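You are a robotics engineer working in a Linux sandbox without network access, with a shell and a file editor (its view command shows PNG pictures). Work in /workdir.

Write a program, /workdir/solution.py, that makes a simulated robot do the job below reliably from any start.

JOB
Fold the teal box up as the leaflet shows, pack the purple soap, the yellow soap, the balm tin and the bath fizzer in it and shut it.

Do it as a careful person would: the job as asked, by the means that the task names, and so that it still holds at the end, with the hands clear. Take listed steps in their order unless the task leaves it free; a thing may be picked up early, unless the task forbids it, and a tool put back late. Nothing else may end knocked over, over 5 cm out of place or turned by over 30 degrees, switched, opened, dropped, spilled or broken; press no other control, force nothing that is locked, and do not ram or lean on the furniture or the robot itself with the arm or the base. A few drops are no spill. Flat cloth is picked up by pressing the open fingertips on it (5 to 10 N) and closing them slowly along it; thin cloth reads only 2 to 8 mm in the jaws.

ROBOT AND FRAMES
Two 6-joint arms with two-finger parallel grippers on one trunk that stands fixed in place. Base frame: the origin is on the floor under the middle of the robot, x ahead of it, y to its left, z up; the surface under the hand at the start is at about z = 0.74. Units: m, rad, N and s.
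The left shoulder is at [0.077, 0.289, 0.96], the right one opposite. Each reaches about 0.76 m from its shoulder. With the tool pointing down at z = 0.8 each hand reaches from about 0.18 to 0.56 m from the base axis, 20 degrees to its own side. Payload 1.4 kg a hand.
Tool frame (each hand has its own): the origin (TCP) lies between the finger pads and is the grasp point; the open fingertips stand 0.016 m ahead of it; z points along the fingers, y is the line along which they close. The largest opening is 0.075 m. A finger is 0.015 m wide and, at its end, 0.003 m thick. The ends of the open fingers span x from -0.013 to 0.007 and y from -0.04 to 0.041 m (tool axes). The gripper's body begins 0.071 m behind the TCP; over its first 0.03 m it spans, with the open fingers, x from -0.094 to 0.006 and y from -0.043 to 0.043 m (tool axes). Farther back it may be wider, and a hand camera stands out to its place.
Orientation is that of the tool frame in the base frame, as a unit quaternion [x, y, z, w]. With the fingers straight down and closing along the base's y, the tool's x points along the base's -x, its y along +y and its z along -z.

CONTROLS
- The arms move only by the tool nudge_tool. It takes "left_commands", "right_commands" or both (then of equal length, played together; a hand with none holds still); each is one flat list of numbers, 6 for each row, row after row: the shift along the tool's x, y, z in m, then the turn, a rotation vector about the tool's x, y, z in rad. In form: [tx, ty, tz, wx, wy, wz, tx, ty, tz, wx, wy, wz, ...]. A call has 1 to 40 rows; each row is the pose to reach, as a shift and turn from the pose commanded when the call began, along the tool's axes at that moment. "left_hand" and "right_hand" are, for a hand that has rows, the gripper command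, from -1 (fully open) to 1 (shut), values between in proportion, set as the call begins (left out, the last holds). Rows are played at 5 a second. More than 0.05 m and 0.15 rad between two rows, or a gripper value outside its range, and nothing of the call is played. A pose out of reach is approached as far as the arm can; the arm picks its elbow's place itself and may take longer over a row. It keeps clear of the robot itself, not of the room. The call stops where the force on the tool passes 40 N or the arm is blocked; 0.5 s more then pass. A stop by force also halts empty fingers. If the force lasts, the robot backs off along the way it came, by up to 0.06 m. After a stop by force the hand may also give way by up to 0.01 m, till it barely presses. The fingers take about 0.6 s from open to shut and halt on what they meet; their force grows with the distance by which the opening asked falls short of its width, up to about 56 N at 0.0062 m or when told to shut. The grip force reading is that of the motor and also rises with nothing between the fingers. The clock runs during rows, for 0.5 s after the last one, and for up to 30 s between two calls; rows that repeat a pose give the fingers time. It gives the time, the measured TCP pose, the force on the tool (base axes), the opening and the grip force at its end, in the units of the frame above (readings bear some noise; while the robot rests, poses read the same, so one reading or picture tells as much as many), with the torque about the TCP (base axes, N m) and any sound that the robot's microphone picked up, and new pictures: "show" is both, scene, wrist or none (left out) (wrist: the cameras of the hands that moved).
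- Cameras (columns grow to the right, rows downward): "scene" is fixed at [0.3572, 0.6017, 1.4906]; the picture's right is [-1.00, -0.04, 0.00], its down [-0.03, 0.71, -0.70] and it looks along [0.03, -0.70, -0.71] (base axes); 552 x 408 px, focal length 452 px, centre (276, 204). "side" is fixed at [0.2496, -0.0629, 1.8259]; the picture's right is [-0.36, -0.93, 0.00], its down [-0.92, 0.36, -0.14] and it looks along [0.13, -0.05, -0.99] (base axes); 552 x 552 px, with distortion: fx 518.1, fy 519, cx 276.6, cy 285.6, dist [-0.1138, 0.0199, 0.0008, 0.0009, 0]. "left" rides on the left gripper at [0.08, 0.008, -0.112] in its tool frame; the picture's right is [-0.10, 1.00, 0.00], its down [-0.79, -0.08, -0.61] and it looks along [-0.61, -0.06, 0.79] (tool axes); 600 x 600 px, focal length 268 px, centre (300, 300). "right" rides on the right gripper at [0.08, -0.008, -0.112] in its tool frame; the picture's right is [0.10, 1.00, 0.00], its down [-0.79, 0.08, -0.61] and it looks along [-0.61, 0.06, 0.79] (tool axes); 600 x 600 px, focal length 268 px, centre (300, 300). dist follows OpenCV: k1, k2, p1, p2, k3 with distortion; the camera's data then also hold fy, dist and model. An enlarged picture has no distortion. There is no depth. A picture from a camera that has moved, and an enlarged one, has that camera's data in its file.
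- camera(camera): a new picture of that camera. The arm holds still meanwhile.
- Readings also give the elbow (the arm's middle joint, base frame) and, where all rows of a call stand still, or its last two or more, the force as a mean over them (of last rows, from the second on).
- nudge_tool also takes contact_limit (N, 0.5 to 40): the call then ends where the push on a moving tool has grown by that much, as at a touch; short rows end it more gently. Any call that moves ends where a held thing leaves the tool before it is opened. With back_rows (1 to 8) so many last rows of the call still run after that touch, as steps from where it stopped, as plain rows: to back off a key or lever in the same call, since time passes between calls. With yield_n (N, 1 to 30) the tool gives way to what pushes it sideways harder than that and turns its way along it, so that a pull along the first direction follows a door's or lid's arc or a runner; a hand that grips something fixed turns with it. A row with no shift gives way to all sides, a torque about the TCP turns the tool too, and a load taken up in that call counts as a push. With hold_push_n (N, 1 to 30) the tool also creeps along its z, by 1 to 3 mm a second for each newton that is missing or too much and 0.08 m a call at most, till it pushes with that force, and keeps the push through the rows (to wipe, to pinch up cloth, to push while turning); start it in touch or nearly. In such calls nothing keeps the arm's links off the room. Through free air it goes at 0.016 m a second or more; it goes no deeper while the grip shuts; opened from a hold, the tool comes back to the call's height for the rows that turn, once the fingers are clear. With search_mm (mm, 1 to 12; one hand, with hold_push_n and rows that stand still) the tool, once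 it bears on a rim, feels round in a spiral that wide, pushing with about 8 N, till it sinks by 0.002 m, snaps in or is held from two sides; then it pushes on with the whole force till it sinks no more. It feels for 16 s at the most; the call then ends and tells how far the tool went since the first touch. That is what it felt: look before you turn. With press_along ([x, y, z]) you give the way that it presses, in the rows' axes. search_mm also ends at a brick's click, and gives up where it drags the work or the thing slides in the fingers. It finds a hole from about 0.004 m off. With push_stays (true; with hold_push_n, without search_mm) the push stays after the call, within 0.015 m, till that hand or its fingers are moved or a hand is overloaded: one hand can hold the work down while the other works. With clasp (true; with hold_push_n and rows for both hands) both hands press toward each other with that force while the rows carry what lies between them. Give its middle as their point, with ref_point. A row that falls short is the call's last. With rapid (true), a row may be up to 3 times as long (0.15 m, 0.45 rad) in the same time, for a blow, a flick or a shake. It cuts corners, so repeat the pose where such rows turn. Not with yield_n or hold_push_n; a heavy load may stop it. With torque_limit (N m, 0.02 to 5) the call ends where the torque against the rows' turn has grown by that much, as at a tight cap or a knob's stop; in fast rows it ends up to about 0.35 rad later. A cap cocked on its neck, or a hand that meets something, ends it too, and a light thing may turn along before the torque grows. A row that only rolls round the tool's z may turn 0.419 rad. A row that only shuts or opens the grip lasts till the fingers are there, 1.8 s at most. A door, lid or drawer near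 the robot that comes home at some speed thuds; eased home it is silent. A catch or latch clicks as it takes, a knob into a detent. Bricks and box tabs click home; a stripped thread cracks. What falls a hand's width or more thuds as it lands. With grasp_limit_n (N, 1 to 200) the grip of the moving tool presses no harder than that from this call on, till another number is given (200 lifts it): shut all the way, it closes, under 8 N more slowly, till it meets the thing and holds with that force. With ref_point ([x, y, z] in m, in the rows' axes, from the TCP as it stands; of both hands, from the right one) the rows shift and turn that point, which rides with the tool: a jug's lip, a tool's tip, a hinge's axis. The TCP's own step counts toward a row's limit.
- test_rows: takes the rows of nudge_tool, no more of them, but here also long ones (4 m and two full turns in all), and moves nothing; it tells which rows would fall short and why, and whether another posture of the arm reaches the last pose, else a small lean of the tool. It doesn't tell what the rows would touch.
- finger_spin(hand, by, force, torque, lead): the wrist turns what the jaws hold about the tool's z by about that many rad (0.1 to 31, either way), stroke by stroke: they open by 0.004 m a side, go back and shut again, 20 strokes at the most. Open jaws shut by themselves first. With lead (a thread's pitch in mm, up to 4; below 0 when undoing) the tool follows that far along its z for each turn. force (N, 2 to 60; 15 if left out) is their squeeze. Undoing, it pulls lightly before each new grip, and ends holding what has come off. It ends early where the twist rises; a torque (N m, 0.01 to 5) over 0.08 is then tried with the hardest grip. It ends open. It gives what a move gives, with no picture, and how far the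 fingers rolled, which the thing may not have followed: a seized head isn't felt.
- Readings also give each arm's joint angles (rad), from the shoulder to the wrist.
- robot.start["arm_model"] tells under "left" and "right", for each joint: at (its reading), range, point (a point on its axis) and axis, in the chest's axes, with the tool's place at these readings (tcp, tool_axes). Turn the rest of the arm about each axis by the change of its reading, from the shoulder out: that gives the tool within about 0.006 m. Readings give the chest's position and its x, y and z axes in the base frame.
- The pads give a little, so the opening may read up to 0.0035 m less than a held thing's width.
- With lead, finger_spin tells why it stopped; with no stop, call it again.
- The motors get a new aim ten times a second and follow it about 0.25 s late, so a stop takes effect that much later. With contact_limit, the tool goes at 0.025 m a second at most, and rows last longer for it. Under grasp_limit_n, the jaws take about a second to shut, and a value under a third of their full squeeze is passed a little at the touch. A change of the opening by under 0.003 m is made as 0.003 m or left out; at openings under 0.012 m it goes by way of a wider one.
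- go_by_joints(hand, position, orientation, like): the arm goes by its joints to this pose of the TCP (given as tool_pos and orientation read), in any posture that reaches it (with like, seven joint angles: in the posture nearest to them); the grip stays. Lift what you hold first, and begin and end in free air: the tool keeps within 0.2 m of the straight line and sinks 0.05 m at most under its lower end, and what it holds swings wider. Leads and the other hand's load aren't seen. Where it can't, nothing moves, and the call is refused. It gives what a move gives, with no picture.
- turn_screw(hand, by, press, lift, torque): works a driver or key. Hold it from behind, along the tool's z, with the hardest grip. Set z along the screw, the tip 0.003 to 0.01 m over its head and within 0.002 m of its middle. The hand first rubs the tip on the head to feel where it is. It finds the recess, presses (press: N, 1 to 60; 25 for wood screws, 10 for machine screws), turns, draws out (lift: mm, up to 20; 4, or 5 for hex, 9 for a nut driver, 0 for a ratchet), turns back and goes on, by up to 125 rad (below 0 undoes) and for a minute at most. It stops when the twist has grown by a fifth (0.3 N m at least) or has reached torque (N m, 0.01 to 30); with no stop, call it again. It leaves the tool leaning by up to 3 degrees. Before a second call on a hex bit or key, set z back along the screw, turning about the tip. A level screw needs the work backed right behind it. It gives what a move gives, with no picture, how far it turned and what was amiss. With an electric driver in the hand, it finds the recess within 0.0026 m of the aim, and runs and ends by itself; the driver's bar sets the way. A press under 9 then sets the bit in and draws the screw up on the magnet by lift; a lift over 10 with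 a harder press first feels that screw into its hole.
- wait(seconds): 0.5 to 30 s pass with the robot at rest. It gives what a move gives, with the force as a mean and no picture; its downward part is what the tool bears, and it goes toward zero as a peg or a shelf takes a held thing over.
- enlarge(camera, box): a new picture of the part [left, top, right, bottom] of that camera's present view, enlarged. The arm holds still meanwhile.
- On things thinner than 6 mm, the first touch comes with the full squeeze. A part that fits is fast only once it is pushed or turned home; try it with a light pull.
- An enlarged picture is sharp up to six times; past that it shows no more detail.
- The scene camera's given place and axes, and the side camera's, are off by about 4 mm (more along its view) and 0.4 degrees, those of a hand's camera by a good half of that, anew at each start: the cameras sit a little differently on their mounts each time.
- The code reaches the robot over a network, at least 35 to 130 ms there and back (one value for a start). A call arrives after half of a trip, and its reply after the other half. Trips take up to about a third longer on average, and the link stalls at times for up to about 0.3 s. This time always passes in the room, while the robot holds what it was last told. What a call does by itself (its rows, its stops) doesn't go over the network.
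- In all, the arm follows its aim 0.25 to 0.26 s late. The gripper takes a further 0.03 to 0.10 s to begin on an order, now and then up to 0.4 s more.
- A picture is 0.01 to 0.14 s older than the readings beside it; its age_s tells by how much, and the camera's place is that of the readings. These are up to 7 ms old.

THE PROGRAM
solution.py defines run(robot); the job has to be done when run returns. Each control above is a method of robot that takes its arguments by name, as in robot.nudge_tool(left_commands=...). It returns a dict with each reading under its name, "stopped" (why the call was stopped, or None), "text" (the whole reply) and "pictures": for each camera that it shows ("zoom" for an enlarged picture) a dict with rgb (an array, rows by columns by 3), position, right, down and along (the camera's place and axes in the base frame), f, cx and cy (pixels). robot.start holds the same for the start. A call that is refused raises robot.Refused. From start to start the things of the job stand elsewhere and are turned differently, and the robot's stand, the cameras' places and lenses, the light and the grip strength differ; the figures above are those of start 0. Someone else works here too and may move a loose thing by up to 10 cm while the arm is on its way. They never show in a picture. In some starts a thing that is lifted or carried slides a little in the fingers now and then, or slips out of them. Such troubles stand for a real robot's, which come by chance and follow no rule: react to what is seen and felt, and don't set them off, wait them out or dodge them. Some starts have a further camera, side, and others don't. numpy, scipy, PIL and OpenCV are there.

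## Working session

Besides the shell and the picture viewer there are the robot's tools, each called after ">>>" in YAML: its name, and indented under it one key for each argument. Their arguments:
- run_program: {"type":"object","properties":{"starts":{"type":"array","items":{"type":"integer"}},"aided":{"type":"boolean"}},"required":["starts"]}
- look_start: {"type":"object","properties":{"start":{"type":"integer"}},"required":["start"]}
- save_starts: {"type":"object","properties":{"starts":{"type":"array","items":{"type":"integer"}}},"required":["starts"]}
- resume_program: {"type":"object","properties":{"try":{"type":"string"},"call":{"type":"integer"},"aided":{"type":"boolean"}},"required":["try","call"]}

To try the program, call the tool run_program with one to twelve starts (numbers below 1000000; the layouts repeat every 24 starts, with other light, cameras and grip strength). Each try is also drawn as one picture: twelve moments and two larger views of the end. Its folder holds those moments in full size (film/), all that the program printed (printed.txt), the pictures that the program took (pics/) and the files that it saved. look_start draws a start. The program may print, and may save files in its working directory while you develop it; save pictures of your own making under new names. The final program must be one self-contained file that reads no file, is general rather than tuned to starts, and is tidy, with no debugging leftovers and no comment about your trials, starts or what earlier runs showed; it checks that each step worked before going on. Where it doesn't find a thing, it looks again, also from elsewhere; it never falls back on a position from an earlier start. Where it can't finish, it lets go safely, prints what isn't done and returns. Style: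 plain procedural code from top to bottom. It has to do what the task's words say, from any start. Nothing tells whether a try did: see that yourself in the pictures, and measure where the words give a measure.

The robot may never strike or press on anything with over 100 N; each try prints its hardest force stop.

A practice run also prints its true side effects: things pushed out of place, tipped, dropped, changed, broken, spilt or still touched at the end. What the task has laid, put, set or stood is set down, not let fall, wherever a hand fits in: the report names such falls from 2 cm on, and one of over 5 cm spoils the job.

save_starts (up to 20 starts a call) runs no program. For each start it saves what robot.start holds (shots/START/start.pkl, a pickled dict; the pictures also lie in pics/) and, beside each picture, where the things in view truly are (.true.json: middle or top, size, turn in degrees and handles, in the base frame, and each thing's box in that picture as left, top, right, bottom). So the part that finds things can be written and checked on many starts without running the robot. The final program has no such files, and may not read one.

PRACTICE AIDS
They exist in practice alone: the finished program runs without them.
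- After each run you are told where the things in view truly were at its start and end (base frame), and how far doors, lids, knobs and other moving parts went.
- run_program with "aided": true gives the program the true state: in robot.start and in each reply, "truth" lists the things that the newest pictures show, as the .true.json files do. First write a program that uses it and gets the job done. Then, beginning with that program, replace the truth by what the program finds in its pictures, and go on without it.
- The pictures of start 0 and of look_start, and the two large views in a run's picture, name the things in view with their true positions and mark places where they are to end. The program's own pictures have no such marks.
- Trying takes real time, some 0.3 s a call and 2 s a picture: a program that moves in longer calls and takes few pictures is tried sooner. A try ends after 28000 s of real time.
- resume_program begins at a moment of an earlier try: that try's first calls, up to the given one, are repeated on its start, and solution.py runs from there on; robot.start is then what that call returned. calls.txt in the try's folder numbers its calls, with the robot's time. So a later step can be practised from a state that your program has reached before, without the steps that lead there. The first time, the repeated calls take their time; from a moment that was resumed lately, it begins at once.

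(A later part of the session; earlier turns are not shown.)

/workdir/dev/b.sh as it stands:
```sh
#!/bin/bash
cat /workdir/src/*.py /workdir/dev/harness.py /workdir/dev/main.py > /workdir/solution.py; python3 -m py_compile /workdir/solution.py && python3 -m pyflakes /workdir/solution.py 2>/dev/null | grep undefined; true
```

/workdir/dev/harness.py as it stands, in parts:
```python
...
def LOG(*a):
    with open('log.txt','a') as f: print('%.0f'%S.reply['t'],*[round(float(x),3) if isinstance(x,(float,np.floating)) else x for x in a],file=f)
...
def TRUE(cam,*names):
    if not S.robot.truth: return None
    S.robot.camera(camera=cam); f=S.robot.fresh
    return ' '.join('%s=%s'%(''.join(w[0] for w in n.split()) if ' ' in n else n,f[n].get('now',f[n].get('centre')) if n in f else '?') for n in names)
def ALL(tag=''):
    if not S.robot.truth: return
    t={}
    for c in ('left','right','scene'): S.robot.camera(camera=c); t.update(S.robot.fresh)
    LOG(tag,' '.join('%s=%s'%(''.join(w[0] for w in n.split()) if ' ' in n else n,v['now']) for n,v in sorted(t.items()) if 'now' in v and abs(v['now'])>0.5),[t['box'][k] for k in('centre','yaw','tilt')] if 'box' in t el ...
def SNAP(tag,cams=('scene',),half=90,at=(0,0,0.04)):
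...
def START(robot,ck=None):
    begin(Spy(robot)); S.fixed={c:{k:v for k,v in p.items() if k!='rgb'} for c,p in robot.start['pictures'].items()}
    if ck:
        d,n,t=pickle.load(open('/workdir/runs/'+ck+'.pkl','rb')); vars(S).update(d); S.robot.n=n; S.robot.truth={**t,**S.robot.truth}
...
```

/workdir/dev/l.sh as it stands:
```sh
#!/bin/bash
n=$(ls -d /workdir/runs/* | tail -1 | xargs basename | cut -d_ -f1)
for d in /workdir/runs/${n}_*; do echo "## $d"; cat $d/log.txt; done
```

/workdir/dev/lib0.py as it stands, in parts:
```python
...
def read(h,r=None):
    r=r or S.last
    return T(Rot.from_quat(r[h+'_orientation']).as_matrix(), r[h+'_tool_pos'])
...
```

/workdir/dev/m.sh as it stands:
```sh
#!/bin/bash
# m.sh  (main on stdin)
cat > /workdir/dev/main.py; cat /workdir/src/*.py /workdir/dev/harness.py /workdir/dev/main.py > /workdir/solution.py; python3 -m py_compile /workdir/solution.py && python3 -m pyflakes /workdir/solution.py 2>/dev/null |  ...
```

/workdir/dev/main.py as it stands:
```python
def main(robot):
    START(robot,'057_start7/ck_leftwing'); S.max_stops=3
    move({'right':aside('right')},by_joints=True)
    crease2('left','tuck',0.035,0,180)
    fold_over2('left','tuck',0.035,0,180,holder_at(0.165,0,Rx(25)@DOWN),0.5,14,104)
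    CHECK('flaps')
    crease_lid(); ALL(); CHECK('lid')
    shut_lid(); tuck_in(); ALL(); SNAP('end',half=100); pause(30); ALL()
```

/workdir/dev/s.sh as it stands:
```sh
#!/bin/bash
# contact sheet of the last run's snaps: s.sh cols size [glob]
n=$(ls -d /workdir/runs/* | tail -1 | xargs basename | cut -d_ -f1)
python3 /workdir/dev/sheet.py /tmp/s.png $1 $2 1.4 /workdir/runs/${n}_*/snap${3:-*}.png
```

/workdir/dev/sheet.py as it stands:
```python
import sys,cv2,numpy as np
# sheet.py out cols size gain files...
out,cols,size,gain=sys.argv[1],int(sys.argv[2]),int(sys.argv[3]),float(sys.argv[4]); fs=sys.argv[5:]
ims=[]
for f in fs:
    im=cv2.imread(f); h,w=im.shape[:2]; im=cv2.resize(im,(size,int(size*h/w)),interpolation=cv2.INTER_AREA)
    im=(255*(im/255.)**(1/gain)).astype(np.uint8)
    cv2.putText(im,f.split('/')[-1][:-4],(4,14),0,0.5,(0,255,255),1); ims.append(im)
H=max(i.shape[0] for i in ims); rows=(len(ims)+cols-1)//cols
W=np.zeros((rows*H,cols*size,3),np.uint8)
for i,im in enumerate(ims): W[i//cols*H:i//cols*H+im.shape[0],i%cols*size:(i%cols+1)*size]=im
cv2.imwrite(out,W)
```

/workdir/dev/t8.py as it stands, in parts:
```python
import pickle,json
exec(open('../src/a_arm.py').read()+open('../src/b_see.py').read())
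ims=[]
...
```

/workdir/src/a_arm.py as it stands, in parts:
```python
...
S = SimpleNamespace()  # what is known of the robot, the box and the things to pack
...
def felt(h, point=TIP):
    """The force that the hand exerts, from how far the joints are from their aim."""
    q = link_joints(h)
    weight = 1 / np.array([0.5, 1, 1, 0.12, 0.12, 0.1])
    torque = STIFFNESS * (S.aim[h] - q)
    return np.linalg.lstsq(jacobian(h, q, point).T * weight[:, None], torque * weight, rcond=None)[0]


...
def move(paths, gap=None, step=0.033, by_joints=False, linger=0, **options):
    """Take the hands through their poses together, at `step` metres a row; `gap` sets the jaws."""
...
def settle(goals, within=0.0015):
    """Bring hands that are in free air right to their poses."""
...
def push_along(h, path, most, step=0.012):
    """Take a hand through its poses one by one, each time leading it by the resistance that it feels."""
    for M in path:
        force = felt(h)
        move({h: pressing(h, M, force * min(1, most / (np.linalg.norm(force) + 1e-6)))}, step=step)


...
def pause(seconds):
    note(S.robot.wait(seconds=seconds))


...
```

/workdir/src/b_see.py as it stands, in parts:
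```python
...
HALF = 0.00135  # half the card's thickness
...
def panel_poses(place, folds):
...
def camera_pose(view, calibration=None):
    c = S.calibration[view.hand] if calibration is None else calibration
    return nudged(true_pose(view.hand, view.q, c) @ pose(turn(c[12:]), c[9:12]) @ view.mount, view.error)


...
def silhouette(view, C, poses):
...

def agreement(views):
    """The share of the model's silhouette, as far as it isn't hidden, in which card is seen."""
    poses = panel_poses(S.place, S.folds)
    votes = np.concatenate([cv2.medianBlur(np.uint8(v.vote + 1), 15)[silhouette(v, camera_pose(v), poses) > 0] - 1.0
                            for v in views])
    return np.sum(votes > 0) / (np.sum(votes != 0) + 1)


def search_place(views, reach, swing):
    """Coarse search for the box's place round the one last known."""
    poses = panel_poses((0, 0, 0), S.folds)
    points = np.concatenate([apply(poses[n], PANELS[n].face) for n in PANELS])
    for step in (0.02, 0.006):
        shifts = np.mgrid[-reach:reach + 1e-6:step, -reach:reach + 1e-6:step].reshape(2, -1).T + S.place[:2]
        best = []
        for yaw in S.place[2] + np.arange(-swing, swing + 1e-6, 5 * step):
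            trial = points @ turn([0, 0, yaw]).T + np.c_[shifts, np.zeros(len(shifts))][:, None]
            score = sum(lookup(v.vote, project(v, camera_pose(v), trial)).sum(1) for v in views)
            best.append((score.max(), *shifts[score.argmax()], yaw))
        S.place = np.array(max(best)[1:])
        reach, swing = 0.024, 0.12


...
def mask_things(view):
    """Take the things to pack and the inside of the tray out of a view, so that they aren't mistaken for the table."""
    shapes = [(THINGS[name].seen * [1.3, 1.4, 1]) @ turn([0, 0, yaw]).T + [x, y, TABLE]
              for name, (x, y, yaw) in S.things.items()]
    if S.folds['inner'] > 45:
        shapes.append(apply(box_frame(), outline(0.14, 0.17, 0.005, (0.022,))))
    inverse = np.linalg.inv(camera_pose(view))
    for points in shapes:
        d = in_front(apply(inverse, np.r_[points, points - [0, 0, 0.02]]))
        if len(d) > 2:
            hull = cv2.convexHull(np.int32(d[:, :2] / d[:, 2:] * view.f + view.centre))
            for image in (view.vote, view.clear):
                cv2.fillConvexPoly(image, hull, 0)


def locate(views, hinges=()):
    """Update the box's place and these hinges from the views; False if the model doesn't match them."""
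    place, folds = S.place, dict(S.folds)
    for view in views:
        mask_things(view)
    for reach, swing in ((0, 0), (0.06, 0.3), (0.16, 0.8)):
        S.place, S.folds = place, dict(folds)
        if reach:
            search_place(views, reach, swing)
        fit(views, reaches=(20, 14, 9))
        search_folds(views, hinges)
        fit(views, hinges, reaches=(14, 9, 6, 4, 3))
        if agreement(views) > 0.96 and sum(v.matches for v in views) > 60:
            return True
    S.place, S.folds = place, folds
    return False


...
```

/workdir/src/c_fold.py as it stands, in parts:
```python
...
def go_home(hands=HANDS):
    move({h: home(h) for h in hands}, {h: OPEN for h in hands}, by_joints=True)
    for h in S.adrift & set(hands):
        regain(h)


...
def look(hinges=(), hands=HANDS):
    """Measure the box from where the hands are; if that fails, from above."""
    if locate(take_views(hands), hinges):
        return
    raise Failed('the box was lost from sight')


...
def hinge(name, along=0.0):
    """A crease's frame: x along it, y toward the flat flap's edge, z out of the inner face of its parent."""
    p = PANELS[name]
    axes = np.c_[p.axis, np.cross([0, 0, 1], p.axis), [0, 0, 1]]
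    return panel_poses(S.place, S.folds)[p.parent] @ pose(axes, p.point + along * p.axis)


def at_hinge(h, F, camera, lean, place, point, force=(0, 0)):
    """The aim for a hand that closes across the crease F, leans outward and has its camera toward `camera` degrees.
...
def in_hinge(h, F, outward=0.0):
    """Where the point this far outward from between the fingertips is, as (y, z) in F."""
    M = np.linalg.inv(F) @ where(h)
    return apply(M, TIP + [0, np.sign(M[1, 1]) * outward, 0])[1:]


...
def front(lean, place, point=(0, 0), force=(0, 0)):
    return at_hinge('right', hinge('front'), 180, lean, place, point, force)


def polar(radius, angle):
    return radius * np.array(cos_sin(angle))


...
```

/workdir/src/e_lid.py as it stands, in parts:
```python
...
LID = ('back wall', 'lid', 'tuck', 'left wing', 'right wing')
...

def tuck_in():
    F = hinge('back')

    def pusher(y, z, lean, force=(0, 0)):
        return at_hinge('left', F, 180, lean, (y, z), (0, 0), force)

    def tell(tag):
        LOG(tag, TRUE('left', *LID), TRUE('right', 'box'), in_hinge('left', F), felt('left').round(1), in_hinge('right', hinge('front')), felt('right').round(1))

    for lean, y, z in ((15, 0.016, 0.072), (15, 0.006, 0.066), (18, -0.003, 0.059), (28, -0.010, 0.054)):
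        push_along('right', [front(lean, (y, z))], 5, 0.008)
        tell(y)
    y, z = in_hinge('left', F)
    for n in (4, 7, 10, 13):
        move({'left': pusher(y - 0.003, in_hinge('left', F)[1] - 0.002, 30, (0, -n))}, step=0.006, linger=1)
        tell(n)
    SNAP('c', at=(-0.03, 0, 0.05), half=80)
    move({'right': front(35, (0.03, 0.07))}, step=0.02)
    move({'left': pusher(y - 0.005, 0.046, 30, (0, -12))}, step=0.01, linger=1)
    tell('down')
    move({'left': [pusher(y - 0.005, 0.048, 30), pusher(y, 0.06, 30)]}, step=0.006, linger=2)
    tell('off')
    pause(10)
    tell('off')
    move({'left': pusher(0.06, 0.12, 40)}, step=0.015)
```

```bash
cd /workdir; tail -32 runs/061*/log.txt; python3 dev/sheet.py /tmp/s.png 2 700 1.4 runs/061_start7/snap*.png
```

```text
770 up tuck=103.9 [-0.0054  0.0241] [ 2.  -4.8 -2.8] [  0.8  -1.3 -24.5]
775 set tuck 61.052 [ 0.3774 -0.0565  1.5782] tuck=54.8
775 == checkpoint flaps call 623
792 14 bw=8.8 lid=6.6 tuck=57.5 lw=88.7 rw=90.8 [-0.1  0.9  0.5] [  0.7  -0.7 -14.9]
794 28 bw=18.9 lid=11.7 tuck=55.3 lw=88.7 rw=90.8 [0.  0.9 1.4] [  0.7  -0.7 -14.9]
796 38 bw=28.6 lid=12.0 tuck=54.3 lw=88.7 rw=90.8 [0.2 0.8 1.9] [  0.7  -0.6 -15.1]
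797 46 bw=36.6 lid=12.0 tuck=53.3 lw=88.7 rw=90.8 [0.3 0.7 2.3] [  0.7  -0.6 -15.1]
807 12 bw=0.0 lid=11.4 tuck=59.9 lw=88.7 rw=90.8 [0.  0.5 1. ] [  0.6  -0.4 -15.4]
809 24 bw=0.0 lid=23.6 tuck=58.6 lw=88.7 rw=90.8 [0.3 0.4 1.5] [  0.6  -0.4 -15.4]
811 36 bw=0.0 lid=36.0 tuck=56.8 lw=88.7 rw=90.8 [0.3 0.2 1.1] [  0.6  -0.4 -15.4]
812 46 bw=0.0 lid=45.1 tuck=57.2 lw=88.7 rw=90.8 [ 0.3 -0.2  1. ] [  0.6  -0.4 -15.6]
813 52 bw=0.0 lid=51.1 tuck=56.5 lw=88.7 rw=90.8 [ 0.3 -0.6  1.1] [  0.6  -0.4 -15.6]
821 free bw=3.4 lid=19.4 tuck=54.9 lw=88.7 rw=90.8
821  bw=3.4 lbe=85.4 ls=89.1 lw=88.7 lid=19.4 rbe=85.2 rs=89.1 rw=90.8 tuck=54.9 wt=88.2 [[0.377, -0.057, 0.741], 1.0, 0]
821 == checkpoint lid call 659
832 -0.036 bw=87.2 lid=44.7 tuck=54.7 lw=88.7 rw=90.8 box=[0.377, -0.065, 0.741] [-0.0373  0.0778] [-0.4 -0.6 -1.1] [ 0.0111 -0.0036] [  0.2   0.3 -12.2]
833 -0.046 bw=90.6 lid=48.5 tuck=54.7 lw=88.7 rw=90.8 box=[0.377, -0.065, 0.741] [-0.0439  0.0739] [-0.5 -1.6 -2.6] [ 0.011  -0.0036] [  0.2   0.2 -12.1]
837 rest bw=90.6 lid=54.7 tuck=54.7 lw=88.7 rw=90.8 box=[0.377, -0.065, 0.741] [-0.0467  0.0701] [ 0.1 -1.2 -2.4] [0.0343 0.0684] [ 0.  -0.4  0.7]
837 == checkpoint hooked call 674
838 0.016 bw=90.6 lid=54.7 tuck=54.7 lw=? rw=90.8 box=[0.377, -0.065, 0.741] [-0.0467  0.0701] [ 0.1 -1.2 -2.4] [0.0163 0.0735] [-0.  -0.2  0.2]
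840 0.006 bw=90.6 lid=54.8 tuck=56.7 lw=? rw=90.8 box=[0.377, -0.065, 0.741] [-0.0467  0.0701] [ 0.1 -1.2 -2.4] [0.0082 0.0659] [ 0.1  0.4 -0.2]
841 -0.003 bw=90.6 lid=54.8 tuck=73.4 lw=? rw=90.8 box=[0.377, -0.065, 0.741] [-0.0467  0.0701] [ 0.1 -1.2 -2.4] [0.0012 0.0567] [-0.1  1.1  0.8]
844 -0.01 bw=90.6 lid=54.9 tuck=73.4 lw=? rw=90.8 box=[0.377, -0.065, 0.741] [-0.0467  0.0701] [ 0.1 -1.2 -2.4] [-0.0096  0.0555] [0.1 1.4 0. ]
846 4 bw=90.6 lid=54.9 tuck=73.3 lw=? rw=90.8 box=[0.377, -0.065, 0.741] [-0.0465  0.0699] [-0.2 -1.  -5.3] [-0.0094  0.0554] [-0.   1.4  0.1]
848 7 bw=90.4 lid=55.3 tuck=72.5 lw=? rw=90.8 box=[0.377, -0.065, 0.741] [-0.0459  0.0688] [-0.1 -1.2 -8.2] [-0.0092  0.0553] [ 0.1  1.6 -0.1]
850 10 bw=89.1 lid=58.2 tuck=67.6 lw=? rw=90.8 box=[0.377, -0.065, 0.741] [-0.0455  0.0671] [ -0.2  -1.  -10.9] [-0.007   0.0536] [-0.2  1.9 -0.3]
852 13 bw=82.8 lid=67.9 tuck=52.9 lw=? rw=90.8 box=[0.377, -0.065, 0.741] [-0.0422  0.064 ] [ -0.4  -1.5 -14. ] [-0.0042  0.0519] [-0.2  2.5  0.3]
854 down bw=90.6 lid=85.8 tuck=34.6 lw=? rw=89.9 box=[0.376, -0.063, 0.741] [-0.0441  0.0458] [ -0.   -1.6 -13. ] [0.0318 0.0662] [ 0.  -0.1  0.8]
858 off bw=88.4 lid=70.2 tuck=42.8 lw=88.5 rw=89.9 box=[0.376, -0.063, 0.741] [-0.0456  0.0606] [ 0.1 -0.5 -0.4] [0.0318 0.0662] [ 0.  -0.1  0.8]
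869 off bw=88.3 lid=70.2 tuck=42.8 lw=88.5 rw=89.9 box=[0.376, -0.063, 0.741] [-0.0456  0.0606] [ 0.1 -0.5 -0.4] [0.0318 0.0662] [ 0.  -0.1  0.8]
872  bw=51.5 fw=89.3 iw=90.9 lbe=86.1 ls=89.1 lw=88.5 lid=48.4 rbe=87.6 rw=89.9 tuck=42.9 wt=88.2 [[0.376, -0.063, 0.741], 1.0, 0]
903  bw=51.5 fw=89.3 iw=90.9 lbe=86.1 lw=88.5 lid=48.4 rbe=87.6 rw=89.9 tuck=42.9 wt=88.2 [[0.376, -0.063, 0.741], 1.0, 0]
```

View /tmp/s.png

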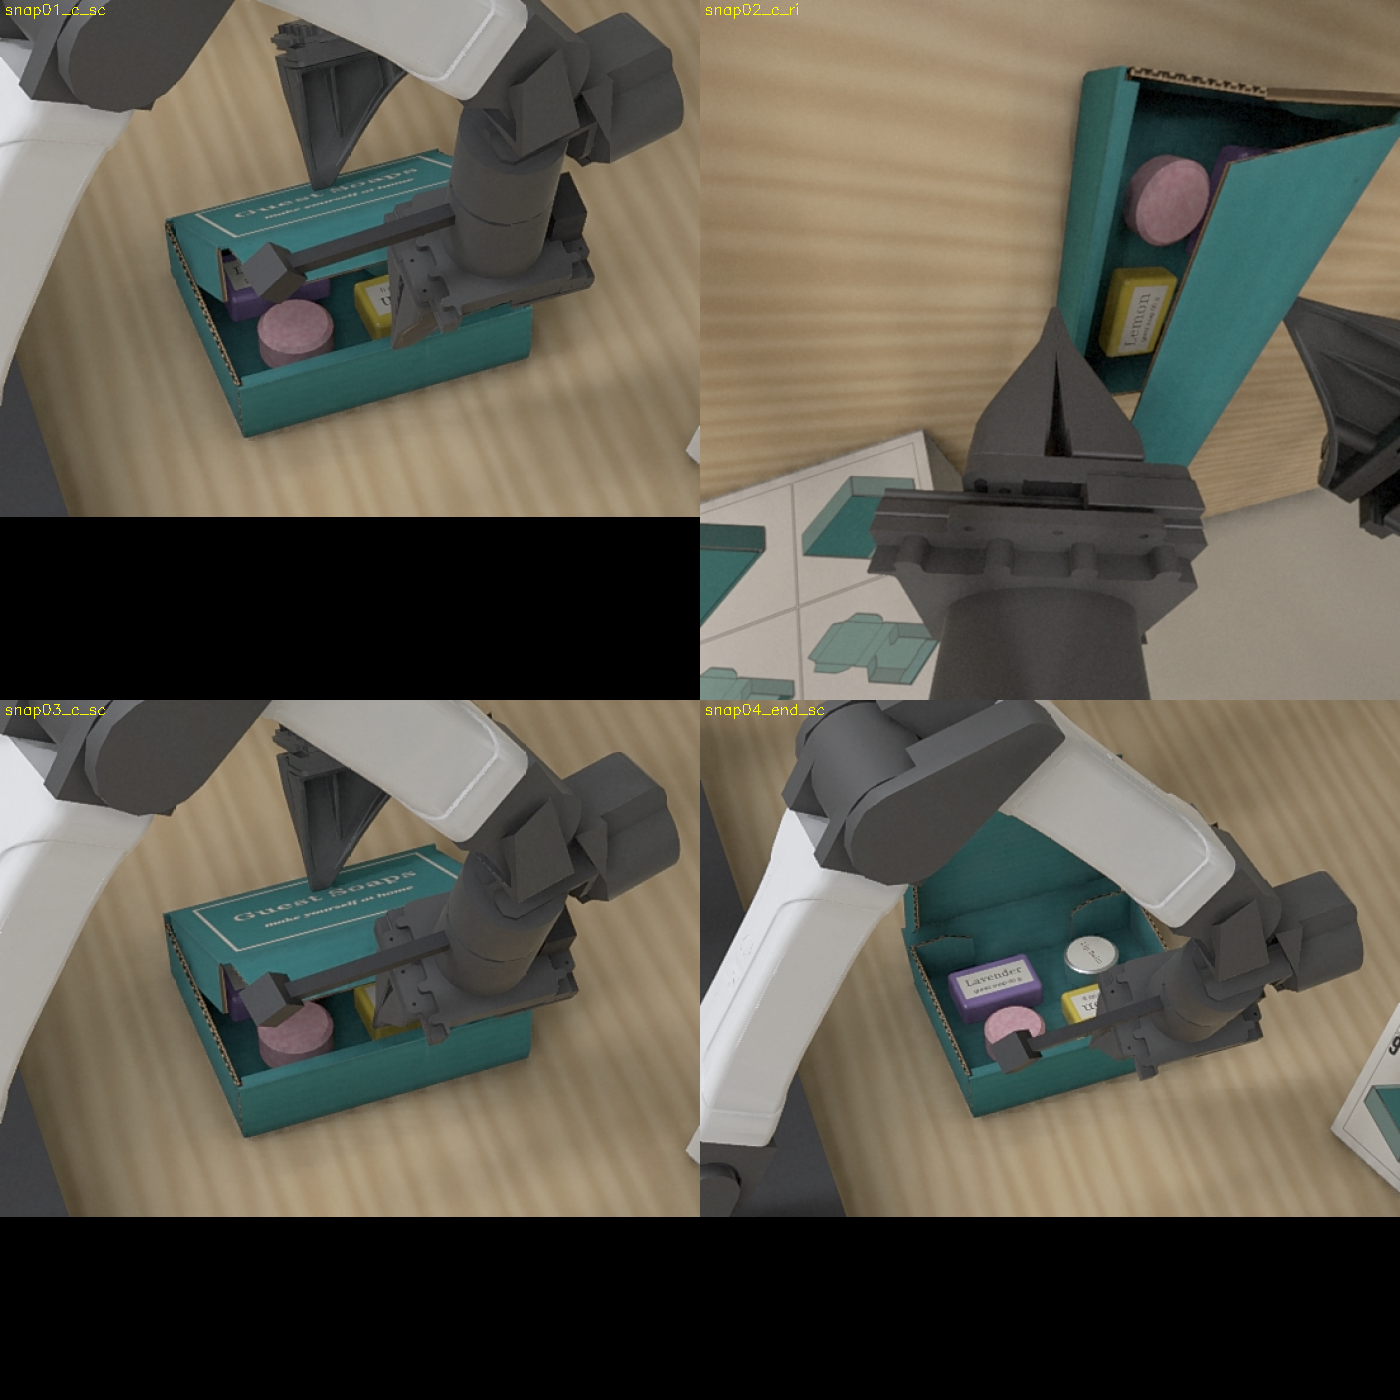

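View /workdir/start0/pics/000_scene.png

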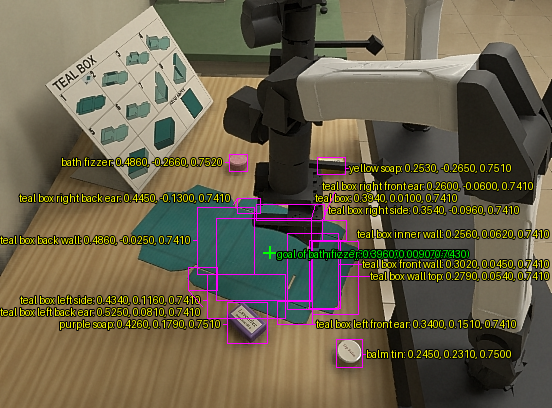

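```bash
cd /workdir; python3 - <<'EOF'
s=open('src/e_lid.py').read()
s=s[:s.index('def tuck_in():')]
s+='''def tuck_in():
    """With the left hand as a stop behind the box, fold the tuck in with one right finger and bear on the lid with the other."""
    gap = 0.043

    def astride(rise, slope, clear=0.0):
        corner = np.array([-0.153, 0.044 + clear]) + polar(0.143, rise)
        lean = np.degrees(np.arcsin((0.023 * np.sin(np.radians(rise + slope)) + HALF) / (gap + 0.002))) - rise
        return front(max(lean, 0), corner + polar(0.023, -slope) + polar(HALF, 90 - slope), (gap / 2, 0))

    def stop(y, z, lean=12, force=0):
        return at_hinge('left', hinge('back'), 180, lean, (y, z), (0, 0), (0, -force))

    def tell(tag):
        LOG(tag, TRUE('left', *LID), TRUE('right', 'box', 'tuck'), in_hinge('left', hinge('back')), felt('left').round(1), in_hinge('right', hinge('front'), gap / 2), felt('right').round(1))

    S.folds.update(back=90, lid=55)
    move({'right': front(15, (0.04, 0.13))}, {'right': gap})
    look(['lid'], ['right'])
    LOG('seen', S.place, S.folds['lid'])
    rise = 90 - S.folds['lid']
    move({'right': [astride(rise, 57 - rise, 0.03), astride(rise, 57 - rise, 0.008)]}, step=0.02)
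    move({'right': [astride(rise, 57 - rise), astride(25, 38)]}, step=0.01)
    tell('taken')
    move({'left': [stop(0, 0.075, 30), stop(0.025, 0.055, 20), stop(0.016, 0.012), stop(0.008, 0.002), stop(0.007, 0, 12, 14)]}, step=0.015)
    tell('stop'); SNAP('a', at=(-0.03, 0, 0.05), half=80)
    for rise, slope in ((24, 50), (23, 65), (22, 80), (21, 95), (18, 100), (14, 100), (11, 98)):
        push_along('right', [astride(rise, slope)], 5, 0.008)
        tell((rise, slope))
    SNAP('b', at=(-0.03, 0, 0.05), half=80)
    move({'right': [front(12, (0.018, 0.05), (gap / 2, 0)), front(12, (-0.026, 0.05), (-gap / 2 - 0.002, 0))]}, step=0.01)
    tell('out')
    move({'right': front(12, (-0.026, 0.0445), (-gap / 2 - 0.002, 0), (0, -2))}, step=0.005, linger=2)
    tell('down')
    move({'right': front(12, (-0.02, 0.11), (-gap / 2 - 0.002, 0)), 'left': [stop(0.009, 0.002), stop(0.03, 0.03), stop(0.04, 0.11)]}, step=0.015)
    tell('off')
'''
open('src/e_lid.py','w').write(s)
EOF
dev/m.sh <<'EOF'
def main(robot):
    START(robot,'061_start7/ck_hooked'); S.max_stops=2
    tuck_in(); go_home(); ALL(); SNAP('end',half=100); pause(30); ALL(); pause(30); ALL()
EOF
```

```text
(no output)
```

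>>> resume_program:
  try: "061_start7"
  call: 674
  aided: true

```text
start 7: the program ran to its end; ended at 838 s after 2 calls; force stops 0; side effects: gift box lid is still touched; picture: runs/062_start7/film.png
truly, at the start (base frame, m): teal box middle [0.338, -0.02, 0.741], turned -121.0 degrees; purple soap middle [0.295, 0.186, 0.751], turned -87.0 degrees; teal box inside top [0.339, -0.021, 0.743], turned -121.0 degrees; yellow soap middle [0.467, -0.314, 0.751], turned 113.0 degrees; balm tin middle [0.441, 0.221, 0.75], turned -100.0 degrees; bath fizzer middle [0.371, -0.275, 0.752], turned 64.0 degrees; teal box wall top middle [0.232, 0.043, 0.741], turned to -0.0 degrees (shut 90.0, open 0.0); teal box front wall middle [0.253, 0.031, 0.741], turned to -0.0 degrees (shut 90.0, open 0.0); teal box inner wall middle [0.211, 0.056, 0.741], turned to 0.0 degrees (shut 90.0, open 0.0); teal box left front ear middle [0.31, 0.128, 0.741], turned to -0.0 degrees (shut 90.0, open 0.0); teal box left side middle [0.396, 0.077, 0.741], turned to 0.0 degrees (shut 90.0, open 0.0); teal box right front ear middle [0.193, -0.065, 0.741], turned to -0.0 degrees (shut 90.0, open 0.0); teal box right side middle [0.279, -0.117, 0.741], turned to 0.0 degrees (shut 90.0, open 0.0); teal box right back ear middle [0.363, -0.167, 0.741], turned to 0.0 degrees (shut 90.0, open 0.0); teal box back wall middle [0.422, -0.071, 0.741], turned to -0.0 degrees (shut 90.0, open 0.0); teal box left back ear middle [0.479, 0.026, 0.741], turned to 0.0 degrees (shut 90.0, open 0.0)
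truly, at the end (base frame, m): teal box middle [0.377, -0.065, 0.741], turned 1.0 degrees; purple soap middle [0.339, -0.032, 0.754], turned 2.0 degrees; teal box inside top [0.377, -0.063, 0.743], turned 1.0 degrees; yellow soap middle [0.416, -0.083, 0.754], turned -178.0 degrees; balm tin middle [0.42, -0.029, 0.753], turned -77.0 degrees; bath fizzer middle [0.338, -0.087, 0.755], turned 59.0 degrees; teal box lid middle [0.377, -0.048, 0.825], turned to 54.7 degrees (shut 90.0, open 0.0); teal box lid flap middle [0.378, -0.123, 0.86], turned to 54.7 degrees (shut 90.0, open 0.0); teal box back wall middle [0.376, 0.011, 0.763], turned to 90.6 degrees (shut 90.0, open 0.0); teal box right back ear middle [0.443, 0.009, 0.763], turned to 90.1 degrees (shut 90.0, open 0.0); teal box left back ear middle [0.309, 0.007, 0.763], turned to 90.1 degrees (shut 90.0, open 0.0); teal box right lid wing middle [0.464, -0.058, 0.813], turned to 90.8 degrees (shut 90.0, open 0.0); teal box left lid wing middle [0.29, -0.061, 0.813], turned to 88.7 degrees (shut 90.0, open 0.0); teal box wall top middle [0.379, -0.138, 0.785], turned to 88.2 degrees (shut 90.0, open 0.0); teal box right side middle [0.469, -0.063, 0.763], turned to 89.1 degrees (shut 90.0, open 0.0); teal box left side middle [0.286, -0.067, 0.763], turned to 89.1 degrees (shut 90.0, open 0.0)
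truly, parts that move: teal box wall top turns from 90 (shut) to 0 (open) degrees: -0 at the start, -0 to 88.2 on the way, 88.2 at the end; teal box front wall turns from 90 (shut) to 0 (open) degrees: -0 at the start, -0 to 89.3 on the way, 89.3 at the end; teal box inner wall turns from 90 (shut) to 0 (open) degrees: 0 at the start, 0 to 90.8 on the way, 90.8 at the end; teal box left front ear turns from 90 (shut) to 0 (open) degrees: -0 at the start, -0 to 89.5 on the way, 89.5 at the end; teal box left side turns from 90 (shut) to 0 (open) degrees: 0 at the start, 0 to 89.1 on the way, 89.1 at the end; teal box right front ear turns from 90 (shut) to 0 (open) degrees: -0 at the start, -0 to -0 on the way, -0 at the end; teal box right side turns from 90 (shut) to 0 (open) degrees: 0 at the start, 0 to 89.1 on the way, 89.1 at the end; teal box right back ear turns from 90 (shut) to 0 (open) degrees: 0 at the start, 0 to 90.1 on the way, 90.1 at the end
```

```bash
cd /workdir; dev/l.sh; dev/s.sh 2 600
```

```text
## /workdir/runs/062_start7
838 !!LOOK False 0 [203] call 676
838 Traceback (most recent call last):
  File "solution.py", line 1426, in run
    try: main(robot)
         ~~~~^^^^^^^
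  File "solution.py", line 1451, in main
    tuck_in(); go_home(); ALL(); SNAP('end',half=100); pause(30); ALL(); pause(30); ALL()
    ~~~~~~~^^
  File "solution.py", line 1361, in tuck_in
    look(['lid'], ['right'])
    ~~~~^^^^^^^^^^^^^^^^^^^^
  File "solution.py", line 709, in look
    raise Failed('the box was lost from sight')
<run_path>.Failed: the box was lost from sight
[ WARN:0@0.009] global loadsave.cpp:275 findDecoder imread_('/workdir/runs/062_*/snap*.png'): can't open/read file: check file path/integrity
Traceback (most recent call last):
  File "/workdir/dev/sheet.py", line 6, in <module>
    im=cv2.imread(f); h,w=im.shape[:2]; im=cv2.resize(im,(size,int(size*h/w)),interpolation=cv2.INTER_AREA)
                          ^^^^^^^^
AttributeError: 'NoneType' object has no attribute 'shape'
```

```bash
cd /workdir; cat dev/lk.py; python3 dev/lk.py runs/062*/look*.pkl
```

```text
import sys, pickle, glob
exec(''.join(open(f).read() for f in sorted(glob.glob('/workdir/src/*.py'))))
np.set_printoptions(precision=4, suppress=True, linewidth=200)
before, views, hinges = pickle.load(open(sys.argv[1], 'rb'))
vars(S).update(before)
def draw(tag):
    out = []
    for v in views:
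        im = np.uint8(np.clip(v.rgb * 1.3, 0, 255))[..., ::-1].copy()
        m = silhouette(v, camera_pose(v), panel_poses(S.place, S.folds))
        im[(m > 0) & (v.vote < 0)] = (0, 0, 255)
        cv2.drawContours(im, cv2.findContours(m, cv2.RETR_LIST, cv2.CHAIN_APPROX_NONE)[0], -1, (0, 255, 255), 1)
        out.append(im)
    return np.hstack(out)
print(S.place, {k: round(v) for k, v in S.folds.items() if v}, hinges)
for v in views: mask_things(v)
a = draw('a')
fit(views, reaches=(20, 14, 9)); print(S.place)
search_folds(views, hinges)
fit(views, hinges, reaches=(14, 9, 6, 4, 3))
print(S.place, {k: round(S.folds[k]) for k in hinges}, agreement(views), [v.matches for v in views])
im = np.hstack([a, draw('b')]) if len(views) == 1 else draw('b')
cv2.imwrite('/tmp/s.png', im)
[ 0.3774 -0.0565  1.5782] {'front': 90, 'top': 90, 'inner': 89, 'back': 90, 'lid': 55, 'tuck': 61, 'left side': 89, 'left front ear': 90, 'left back ear': 87, 'left wing': 95, 'right side': 89, 'right front ear': 90, 'right back ear': 80, 'right wing': 95} ['lid']
[ 0.3772 -0.0655  1.5762]
[ 0.3765 -0.0655  1.5772] {'lid': 55} 0.8178586365537432 [205]
```

View /tmp/s.png

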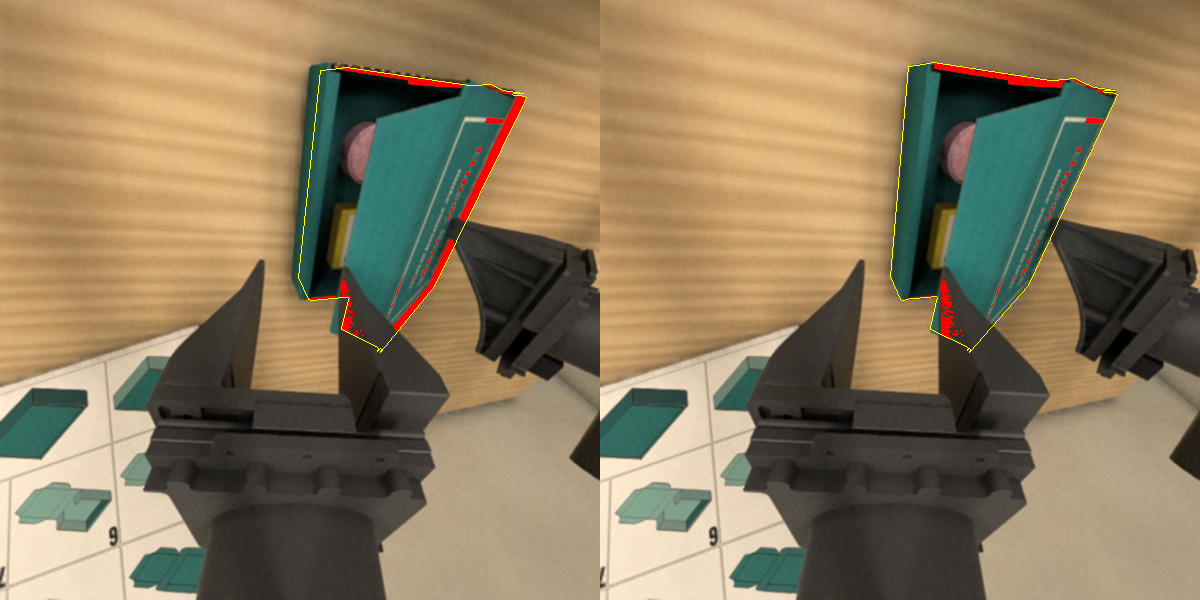

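```bash
cd /workdir; python3 - <<'EOF'
s=open('src/b_see.py').read()
s=s.replace("""            for image in (view.vote, view.clear):
                cv2.fillConvexPoly(image, hull, 0)
""","""            cv2.fillConvexPoly(view.clear, hull, 0)
    view.vote = np.float32(view.teal > 0.1) - view.clear
""")
s=s.replace("agreement(views) > 0.96 and","agreement(views) > 0.95 and")
open('src/b_see.py','w').write(s)
EOF
python3 dev/lk.py runs/062*/look*.pkl; dev/b.sh
```

```text
[ 0.3774 -0.0565  1.5782] {'front': 90, 'top': 90, 'inner': 89, 'back': 90, 'lid': 55, 'tuck': 61, 'left side': 89, 'left front ear': 90, 'left back ear': 87, 'left wing': 95, 'right side': 89, 'right front ear': 90, 'right back ear': 80, 'right wing': 95} ['lid']
[ 0.3772 -0.0655  1.5762]
[ 0.3765 -0.0655  1.5772] {'lid': 55} 0.9472824113303474 [205]
```

>>> resume_program:
  try: "061_start7"
  call: 674
  aided: true

```text
start 7: the program ran to its end; ended at 838 s after 2 calls; force stops 0; side effects: gift box lid is still touched; picture: runs/063_start7/film.png
truly, at the start (base frame, m): teal box middle [0.338, -0.02, 0.741], turned -121.0 degrees; purple soap middle [0.295, 0.186, 0.751], turned -87.0 degrees; teal box inside top [0.339, -0.021, 0.743], turned -121.0 degrees; yellow soap middle [0.467, -0.314, 0.751], turned 113.0 degrees; balm tin middle [0.441, 0.221, 0.75], turned -100.0 degrees; bath fizzer middle [0.371, -0.275, 0.752], turned 64.0 degrees; teal box wall top middle [0.232, 0.043, 0.741], turned to -0.0 degrees (shut 90.0, open 0.0); teal box front wall middle [0.253, 0.031, 0.741], turned to -0.0 degrees (shut 90.0, open 0.0); teal box inner wall middle [0.211, 0.056, 0.741], turned to 0.0 degrees (shut 90.0, open 0.0); teal box left front ear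 middle [0.31, 0.128, 0.741], turned to -0.0 degrees (shut 90.0, open 0.0); teal box left side middle [0.396, 0.077, 0.741], turned to 0.0 degrees (shut 90.0, open 0.0); teal box right front ear middle [0.193, -0.065, 0.741], turned to -0.0 degrees (shut 90.0, open 0.0); teal box right side middle [0.279, -0.117, 0.741], turned to 0.0 degrees (shut 90.0, open 0.0); teal box right back ear middle [0.363, -0.167, 0.741], turned to 0.0 degrees (shut 90.0, open 0.0); teal box back wall middle [0.422, -0.071, 0.741], turned to -0.0 degrees (shut 90.0, open 0.0); teal box left back ear middle [0.479, 0.026, 0.741], turned to 0.0 degrees (shut 90.0, open 0.0)
truly, at the end (base frame, m): teal box middle [0.377, -0.065, 0.741], turned 1.0 degrees; purple soap middle [0.339, -0.032, 0.754], turned 2.0 degrees; teal box inside top [0.377, -0.063, 0.743], turned 1.0 degrees; yellow soap middle [0.416, -0.083, 0.754], turned -178.0 degrees; balm tin middle [0.42, -0.029, 0.753], turned -77.0 degrees; bath fizzer middle [0.338, -0.087, 0.755], turned 59.0 degrees; teal box lid middle [0.377, -0.048, 0.825], turned to 54.7 degrees (shut 90.0, open 0.0); teal box lid flap middle [0.378, -0.123, 0.86], turned to 54.7 degrees (shut 90.0, open 0.0); teal box back wall middle [0.376, 0.011, 0.763], turned to 90.6 degrees (shut 90.0, open 0.0); teal box left back ear middle [0.309, 0.007, 0.763], turned to 90.1 degrees (shut 90.0, open 0.0); teal box right lid wing middle [0.464, -0.058, 0.813], turned to 90.8 degrees (shut 90.0, open 0.0); teal box left lid wing middle [0.29, -0.061, 0.813], turned to 88.7 degrees (shut 90.0, open 0.0); teal box wall top middle [0.379, -0.138, 0.785], turned to 88.2 degrees (shut 90.0, open 0.0); teal box right side middle [0.469, -0.063, 0.763], turned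 to 89.1 degrees (shut 90.0, open 0.0); teal box left side middle [0.286, -0.067, 0.763], turned to 89.1 degrees (shut 90.0, open 0.0); teal box front wall middle [0.379, -0.142, 0.763], turned to 89.3 degrees (shut 90.0, open 0.0)
truly, parts that move: teal box wall top turns from 90 (shut) to 0 (open) degrees: -0 at the start, -0 to 88.2 on the way, 88.2 at the end; teal box front wall turns from 90 (shut) to 0 (open) degrees: -0 at the start, -0 to 89.3 on the way, 89.3 at the end; teal box inner wall turns from 90 (shut) to 0 (open) degrees: 0 at the start, 0 to 0 on the way, 0 at the end; teal box left front ear turns from 90 (shut) to 0 (open) degrees: -0 at the start, -0 to 89.5 on the way, 89.5 at the end; teal box left side turns from 90 (shut) to 0 (open) degrees: 0 at the start, 0 to 89.1 on the way, 89.1 at the end; teal box right front ear turns from 90 (shut) to 0 (open) degrees: -0 at the start, -0 to -0 on the way, -0 at the end; teal box right side turns from 90 (shut) to 0 (open) degrees: 0 at the start, 0 to 89.1 on the way, 89.1 at the end; teal box right back ear turns from 90 (shut) to 0 (open) degrees: 0 at the start, 0 to 0 on the way, 0 at the end
```

```bash
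cd /workdir; dev/l.sh; dev/s.sh 2 600
```

```text
## /workdir/runs/063_start7
838 !!LOOK False 0 [201] call 676
838 Traceback (most recent call last):
  File "solution.py", line 1426, in run
    try: main(robot)
         ~~~~^^^^^^^
  File "solution.py", line 1451, in main
    tuck_in(); go_home(); ALL(); SNAP('end',half=100); pause(30); ALL(); pause(30); ALL()
    ~~~~~~~^^
  File "solution.py", line 1361, in tuck_in
    look(['lid'], ['right'])
    ~~~~^^^^^^^^^^^^^^^^^^^^
  File "solution.py", line 709, in look
    raise Failed('the box was lost from sight')
<run_path>.Failed: the box was lost from sight
[ WARN:0@0.012] global loadsave.cpp:275 findDecoder imread_('/workdir/runs/063_*/snap*.png'): can't open/read file: check file path/integrity
Traceback (most recent call last):
  File "/workdir/dev/sheet.py", line 6, in <module>
    im=cv2.imread(f); h,w=im.shape[:2]; im=cv2.resize(im,(size,int(size*h/w)),interpolation=cv2.INTER_AREA)
                          ^^^^^^^^
AttributeError: 'NoneType' object has no attribute 'shape'
```

```bash
cd /workdir; python3 - <<'EOF'
s=open('src/b_see.py').read()
old=s[s.index('def agreement(views):'):s.index('def search_place')]
new='''def agreement(views):
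    """The share of the model's silhouette, as far as it isn't hidden, in which card is seen."""
    poses = panel_poses(S.place, S.folds)
    votes = []
    for view in views:
        inside = cv2.erode(silhouette(view, camera_pose(view), poses), np.ones((9, 9), np.uint8)) > 0
        votes += list(cv2.medianBlur(np.uint8(view.vote + 1), 15)[inside])
    return votes.count(2) / (votes.count(2) + votes.count(0) + 1)


'''
new='''def agreement(views):
    """The share of the model's silhouette, as far as it isn't hidden, in which card is seen."""
    poses = panel_poses(S.place, S.folds)
    inside = [cv2.erode(silhouette(v, camera_pose(v), poses), np.ones((11, 11), np.uint8)) > 0 for v in views]
    votes = np.concatenate([cv2.medianBlur(np.uint8(v.vote + 1), 15)[mask] - 1.0 for v, mask in zip(views, inside)])
    return np.sum(votes > 0) / (np.sum(votes != 0) + 1)


'''
s=s.replace(old,new)
open('src/b_see.py','w').write(s)
EOF
python3 dev/lk.py runs/062*/look*.pkl; dev/b.sh
```

```text
[ 0.3774 -0.0565  1.5782] {'front': 90, 'top': 90, 'inner': 89, 'back': 90, 'lid': 55, 'tuck': 61, 'left side': 89, 'left front ear': 90, 'left back ear': 87, 'left wing': 95, 'right side': 89, 'right front ear': 90, 'right back ear': 80, 'right wing': 95} ['lid']
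[ 0.3772 -0.0655  1.5762]
[ 0.3765 -0.0655  1.5772] {'lid': 55} 0.9886010023256576 [205]
```

>>> resume_program:
  try: "061_start7"
  call: 674
  aided: true

```text
start 7: the program ran to its end; ended at 930 s after 54 calls; force stops 0; side effects: none; picture: runs/064_start7/film.png
truly, at the start (base frame, m): teal box middle [0.338, -0.02, 0.741], turned -121.0 degrees; purple soap middle [0.295, 0.186, 0.751], turned -87.0 degrees; teal box inside top [0.339, -0.021, 0.743], turned -121.0 degrees; yellow soap middle [0.467, -0.314, 0.751], turned 113.0 degrees; balm tin middle [0.441, 0.221, 0.75], turned -100.0 degrees; bath fizzer middle [0.371, -0.275, 0.752], turned 64.0 degrees; teal box wall top middle [0.232, 0.043, 0.741], turned to -0.0 degrees (shut 90.0, open 0.0); teal box front wall middle [0.253, 0.031, 0.741], turned to -0.0 degrees (shut 90.0, open 0.0); teal box inner wall middle [0.211, 0.056, 0.741], turned to 0.0 degrees (shut 90.0, open 0.0); teal box left front ear middle [0.31, 0.128, 0.741], turned to -0.0 degrees (shut 90.0, open 0.0); teal box left side middle [0.396, 0.077, 0.741], turned to 0.0 degrees (shut 90.0, open 0.0); teal box right front ear middle [0.193, -0.065, 0.741], turned to -0.0 degrees (shut 90.0, open 0.0); teal box right side middle [0.279, -0.117, 0.741], turned to 0.0 degrees (shut 90.0, open 0.0); teal box right back ear middle [0.363, -0.167, 0.741], turned to 0.0 degrees (shut 90.0, open 0.0); teal box back wall middle [0.422, -0.071, 0.741], turned to -0.0 degrees (shut 90.0, open 0.0); teal box left back ear middle [0.479, 0.026, 0.741], turned to 0.0 degrees (shut 90.0, open 0.0)
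truly, at the end (base frame, m): teal box middle [0.377, -0.054, 0.741], turned 1.0 degrees; purple soap middle [0.339, -0.022, 0.754], turned 2.0 degrees; teal box inside top [0.377, -0.052, 0.743], turned 1.0 degrees; yellow soap middle [0.416, -0.073, 0.754], turned -178.0 degrees; balm tin middle [0.42, -0.018, 0.753], turned -77.0 degrees; bath fizzer middle [0.338, -0.077, 0.755], turned 59.0 degrees; teal box lid flap middle [0.376, 0.012, 0.924], turned to 50.3 degrees (shut 90.0, open 0.0); teal box left lid wing middle [0.288, 0.02, 0.845], turned to 88.4 degrees (shut 90.0, open 0.0); teal box lid middle [0.375, 0.039, 0.845], turned to 49.0 degrees (shut 90.0, open 0.0); teal box wall top middle [0.378, -0.128, 0.785], turned to 88.2 degrees (shut 90.0, open 0.0); teal box inner wall middle [0.378, -0.124, 0.764], turned to 90.9 degrees (shut 90.0, open 0.0); teal box front wall middle [0.378, -0.131, 0.763], turned to 89.3 degrees (shut 90.0, open 0.0); teal box left side middle [0.285, -0.056, 0.763], turned to 89.1 degrees (shut 90.0, open 0.0); teal box left back ear middle [0.308, 0.02, 0.763], turned to 85.9 degrees (shut 90.0, open 0.0); teal box right lid wing middle [0.463, 0.023, 0.845], turned to 90.2 degrees (shut 90.0, open 0.0); teal box back wall middle [0.375, 0.036, 0.758], turned to 50.2 degrees (shut 90.0, open 0.0)
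truly, parts that move: teal box wall top turns from 90 (shut) to 0 (open) degrees: -0 at the start, -0 to 88.2 on the way, 88.2 at the end; teal box front wall turns from 90 (shut) to 0 (open) degrees: -0 at the start, -0 to 89.3 on the way, 89.3 at the end; teal box inner wall turns from 90 (shut) to 0 (open) degrees: 0 at the start, 0 to 90.9 on the way, 90.9 at the end; teal box left front ear turns from 90 (shut) to 0 (open) degrees: -0 at the start, -0 to 89.5 on the way, 89.5 at the end; teal box left side turns from 90 (shut) to 0 (open) degrees: 0 at the start, 0 to 89.1 on the way, 89.1 at the end; teal box right front ear turns from 90 (shut) to 0 (open) degrees: -0 at the start, -0 to -0 on the way, -0 at the end; teal box right side turns from 90 (shut) to 0 (open) degrees: 0 at the start, 0 to 89.1 on the way, 89.1 at the end; teal box right back ear turns from 90 (shut) to 0 (open) degrees: 0 at the start, 0 to 0 on the way, 0 at the end
```

```bash
cd /workdir; dev/l.sh; dev/s.sh 2 600
```

```text
## /workdir/runs/064_start7
838 seen [ 0.3765 -0.0654  1.5773] 55.197
842 taken bw=90.6 lid=64.8 tuck=56.8 lw=88.7 rw=90.8 box=[0.377, -0.065, 0.741] tuck=56.8 [-0.0382  0.0676] [ 0.1 -0.4 -1.3] [-0.003   0.0916] [ 0.2  0.2 -0.3]
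846 stop bw=90.5 lid=64.8 tuck=56.9 lw=88.7 rw=90.8 box=[0.377, -0.065, 0.741] tuck=56.9 [ 0.0127 -0.0021] [ -0.1  -0.1 -13.6] [-0.003   0.0916] [ 0.2  0.2 -0.4]
848 (24, 50) bw=90.5 lid=67.1 tuck=58.5 lw=88.7 rw=90.8 box=[0.377, -0.065, 0.741] tuck=58.5 [ 0.0127 -0.0021] [ -0.   -0.1 -13.7] [-0.0025  0.0846] [ 0.3  0.9 -0.1]
849 (23, 65) bw=84.8 lid=73.5 tuck=64.1 lw=88.7 rw=90.8 box=[0.377, -0.065, 0.741] tuck=64.1 [ 0.0127 -0.0021] [ -0.   -0.1 -13.7] [-0.0073  0.0808] [ 0.5  1.6 -0.9]
850 (22, 80) bw=84.7 lid=75.5 tuck=70.7 lw=88.7 rw=90.7 box=[0.378, -0.061, 0.741] tuck=70.7 [ 0.0128 -0.0021] [ -0.   -0.2 -13.7] [-0.0125  0.0754] [ 0.2  1.9 -1.2]
852 (21, 95) bw=85.1 lid=77.6 tuck=71.3 lw=88.6 rw=90.5 box=[0.378, -0.061, 0.741] tuck=71.4 [ 0.0127 -0.0021] [ -0.   -0.1 -13.7] [-0.0149  0.072 ] [-0.3  2.6 -1. ]
853 (18, 100) bw=85.5 lid=79.7 tuck=74.2 lw=88.5 rw=90.3 box=[0.378, -0.061, 0.741] tuck=74.2 [ 0.0127 -0.0021] [ -0.   -0.1 -13.7] [-0.0161  0.0651] [-0.2  3.2 -0.8]
855 (14, 100) bw=85.7 lid=81.0 tuck=74.2 lw=88.4 rw=90.2 box=[0.378, -0.061, 0.741] tuck=74.2 [ 0.0127 -0.0021] [ -0.   -0.1 -13.7] [-0.0155  0.0604] [ 0.3  4.1 -2.6]
857 (11, 98) bw=85.7 lid=81.0 tuck=74.2 lw=88.4 rw=90.2 box=[0.378, -0.061, 0.741] tuck=74.2 [ 0.0127 -0.0022] [ -0.   -0.1 -13.7] [-0.0132  0.0552] [ 1.   5.5 -6.5]
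860 out bw=90.6 lid=82.8 tuck=54.9 lw=88.4 rw=90.2 box=[0.378, -0.061, 0.741] tuck=52.9 [ 0.0127 -0.0021] [ -0.   -0.1 -13.7] [0.0141 0.049 ] [ 0.1  0.1 -3.9]
861 down bw=90.6 lid=86.3 tuck=29.6 lw=88.4 rw=90.2 box=[0.378, -0.061, 0.741] tuck=29.5 [ 0.0127 -0.0021] [ -0.   -0.1 -13.7] [0.0156 0.0401] [-0.1 -0.3 -4.6]
865 off bw=82.7 lid=67.1 tuck=45.4 lw=88.4 rw=90.2 box=[0.378, -0.061, 0.741] tuck=45.4 [0.0419 0.1088] [-0.2 -0.1  0.2] [0.0228 0.1008] [ 0.2 -0.3 -0.6]
867  bw=50.2 fw=89.3 iw=90.9 lbe=85.9 lfe=89.5 ls=89.1 lw=88.4 lid=49.0 rw=90.2 tuck=50.3 wt=88.2 [[0.377, -0.054, 0.741], 1.0, 0]
898  bw=50.2 fw=89.3 iw=90.9 lbe=85.9 ls=89.1 lw=88.4 lid=49.0 rw=90.2 tuck=50.3 wt=88.2 [[0.377, -0.054, 0.741], 1.0, 0]
929  bw=50.2 fw=89.3 iw=90.9 lbe=85.9 ls=89.1 lw=88.4 lid=49.0 rw=90.2 tuck=50.3 wt=88.2 [[0.377, -0.054, 0.741], 1.0, 0]
```

```bash
cd /workdir; python3 - <<'EOF'
s=open('src/e_lid.py').read()
s=s.replace("def astride(rise, slope, clear=0.0):","def astride(rise, slope, clear=0.0, force=0.0):")
s=s.replace("polar(HALF, 90 - slope), (gap / 2, 0))","polar(HALF, 90 - slope), (gap / 2, 0), (-force, 0))")
s=s.replace("def stop(y, z, lean=12, force=0):","def stop(y, z, lean=6, force=0):")
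s=s.replace("""stop(0.016, 0.012), stop(0.008, 0.002), stop(0.007, 0, 12, 14)]}, step=0.015)""","""stop(0.02, 0.012, 10), stop(0.006, 0.008)]}, step=0.015)
    settle({'left': stop(0.006, 0.008)})
    move({'left': [stop(0.006, 0), stop(0.006, 0, 6, 20)]}, step=0.012)""")
s=s.replace("""((24, 50), (23, 65), (22, 80), (21, 95), (18, 100), (14, 100), (11, 98)):
        push_along('right', [astride(rise, slope)], 5, 0.008)""","""((25, 50), (25, 65), (25, 80), (24, 95), (22, 100), (18, 100), (14, 100), (11, 98)):
        push_along('right', [astride(rise, slope, 0, 1)], 5.5, 0.008)""")
open('src/e_lid.py','w').write(s)
EOF
dev/b.sh
```

```text
(no output)
```

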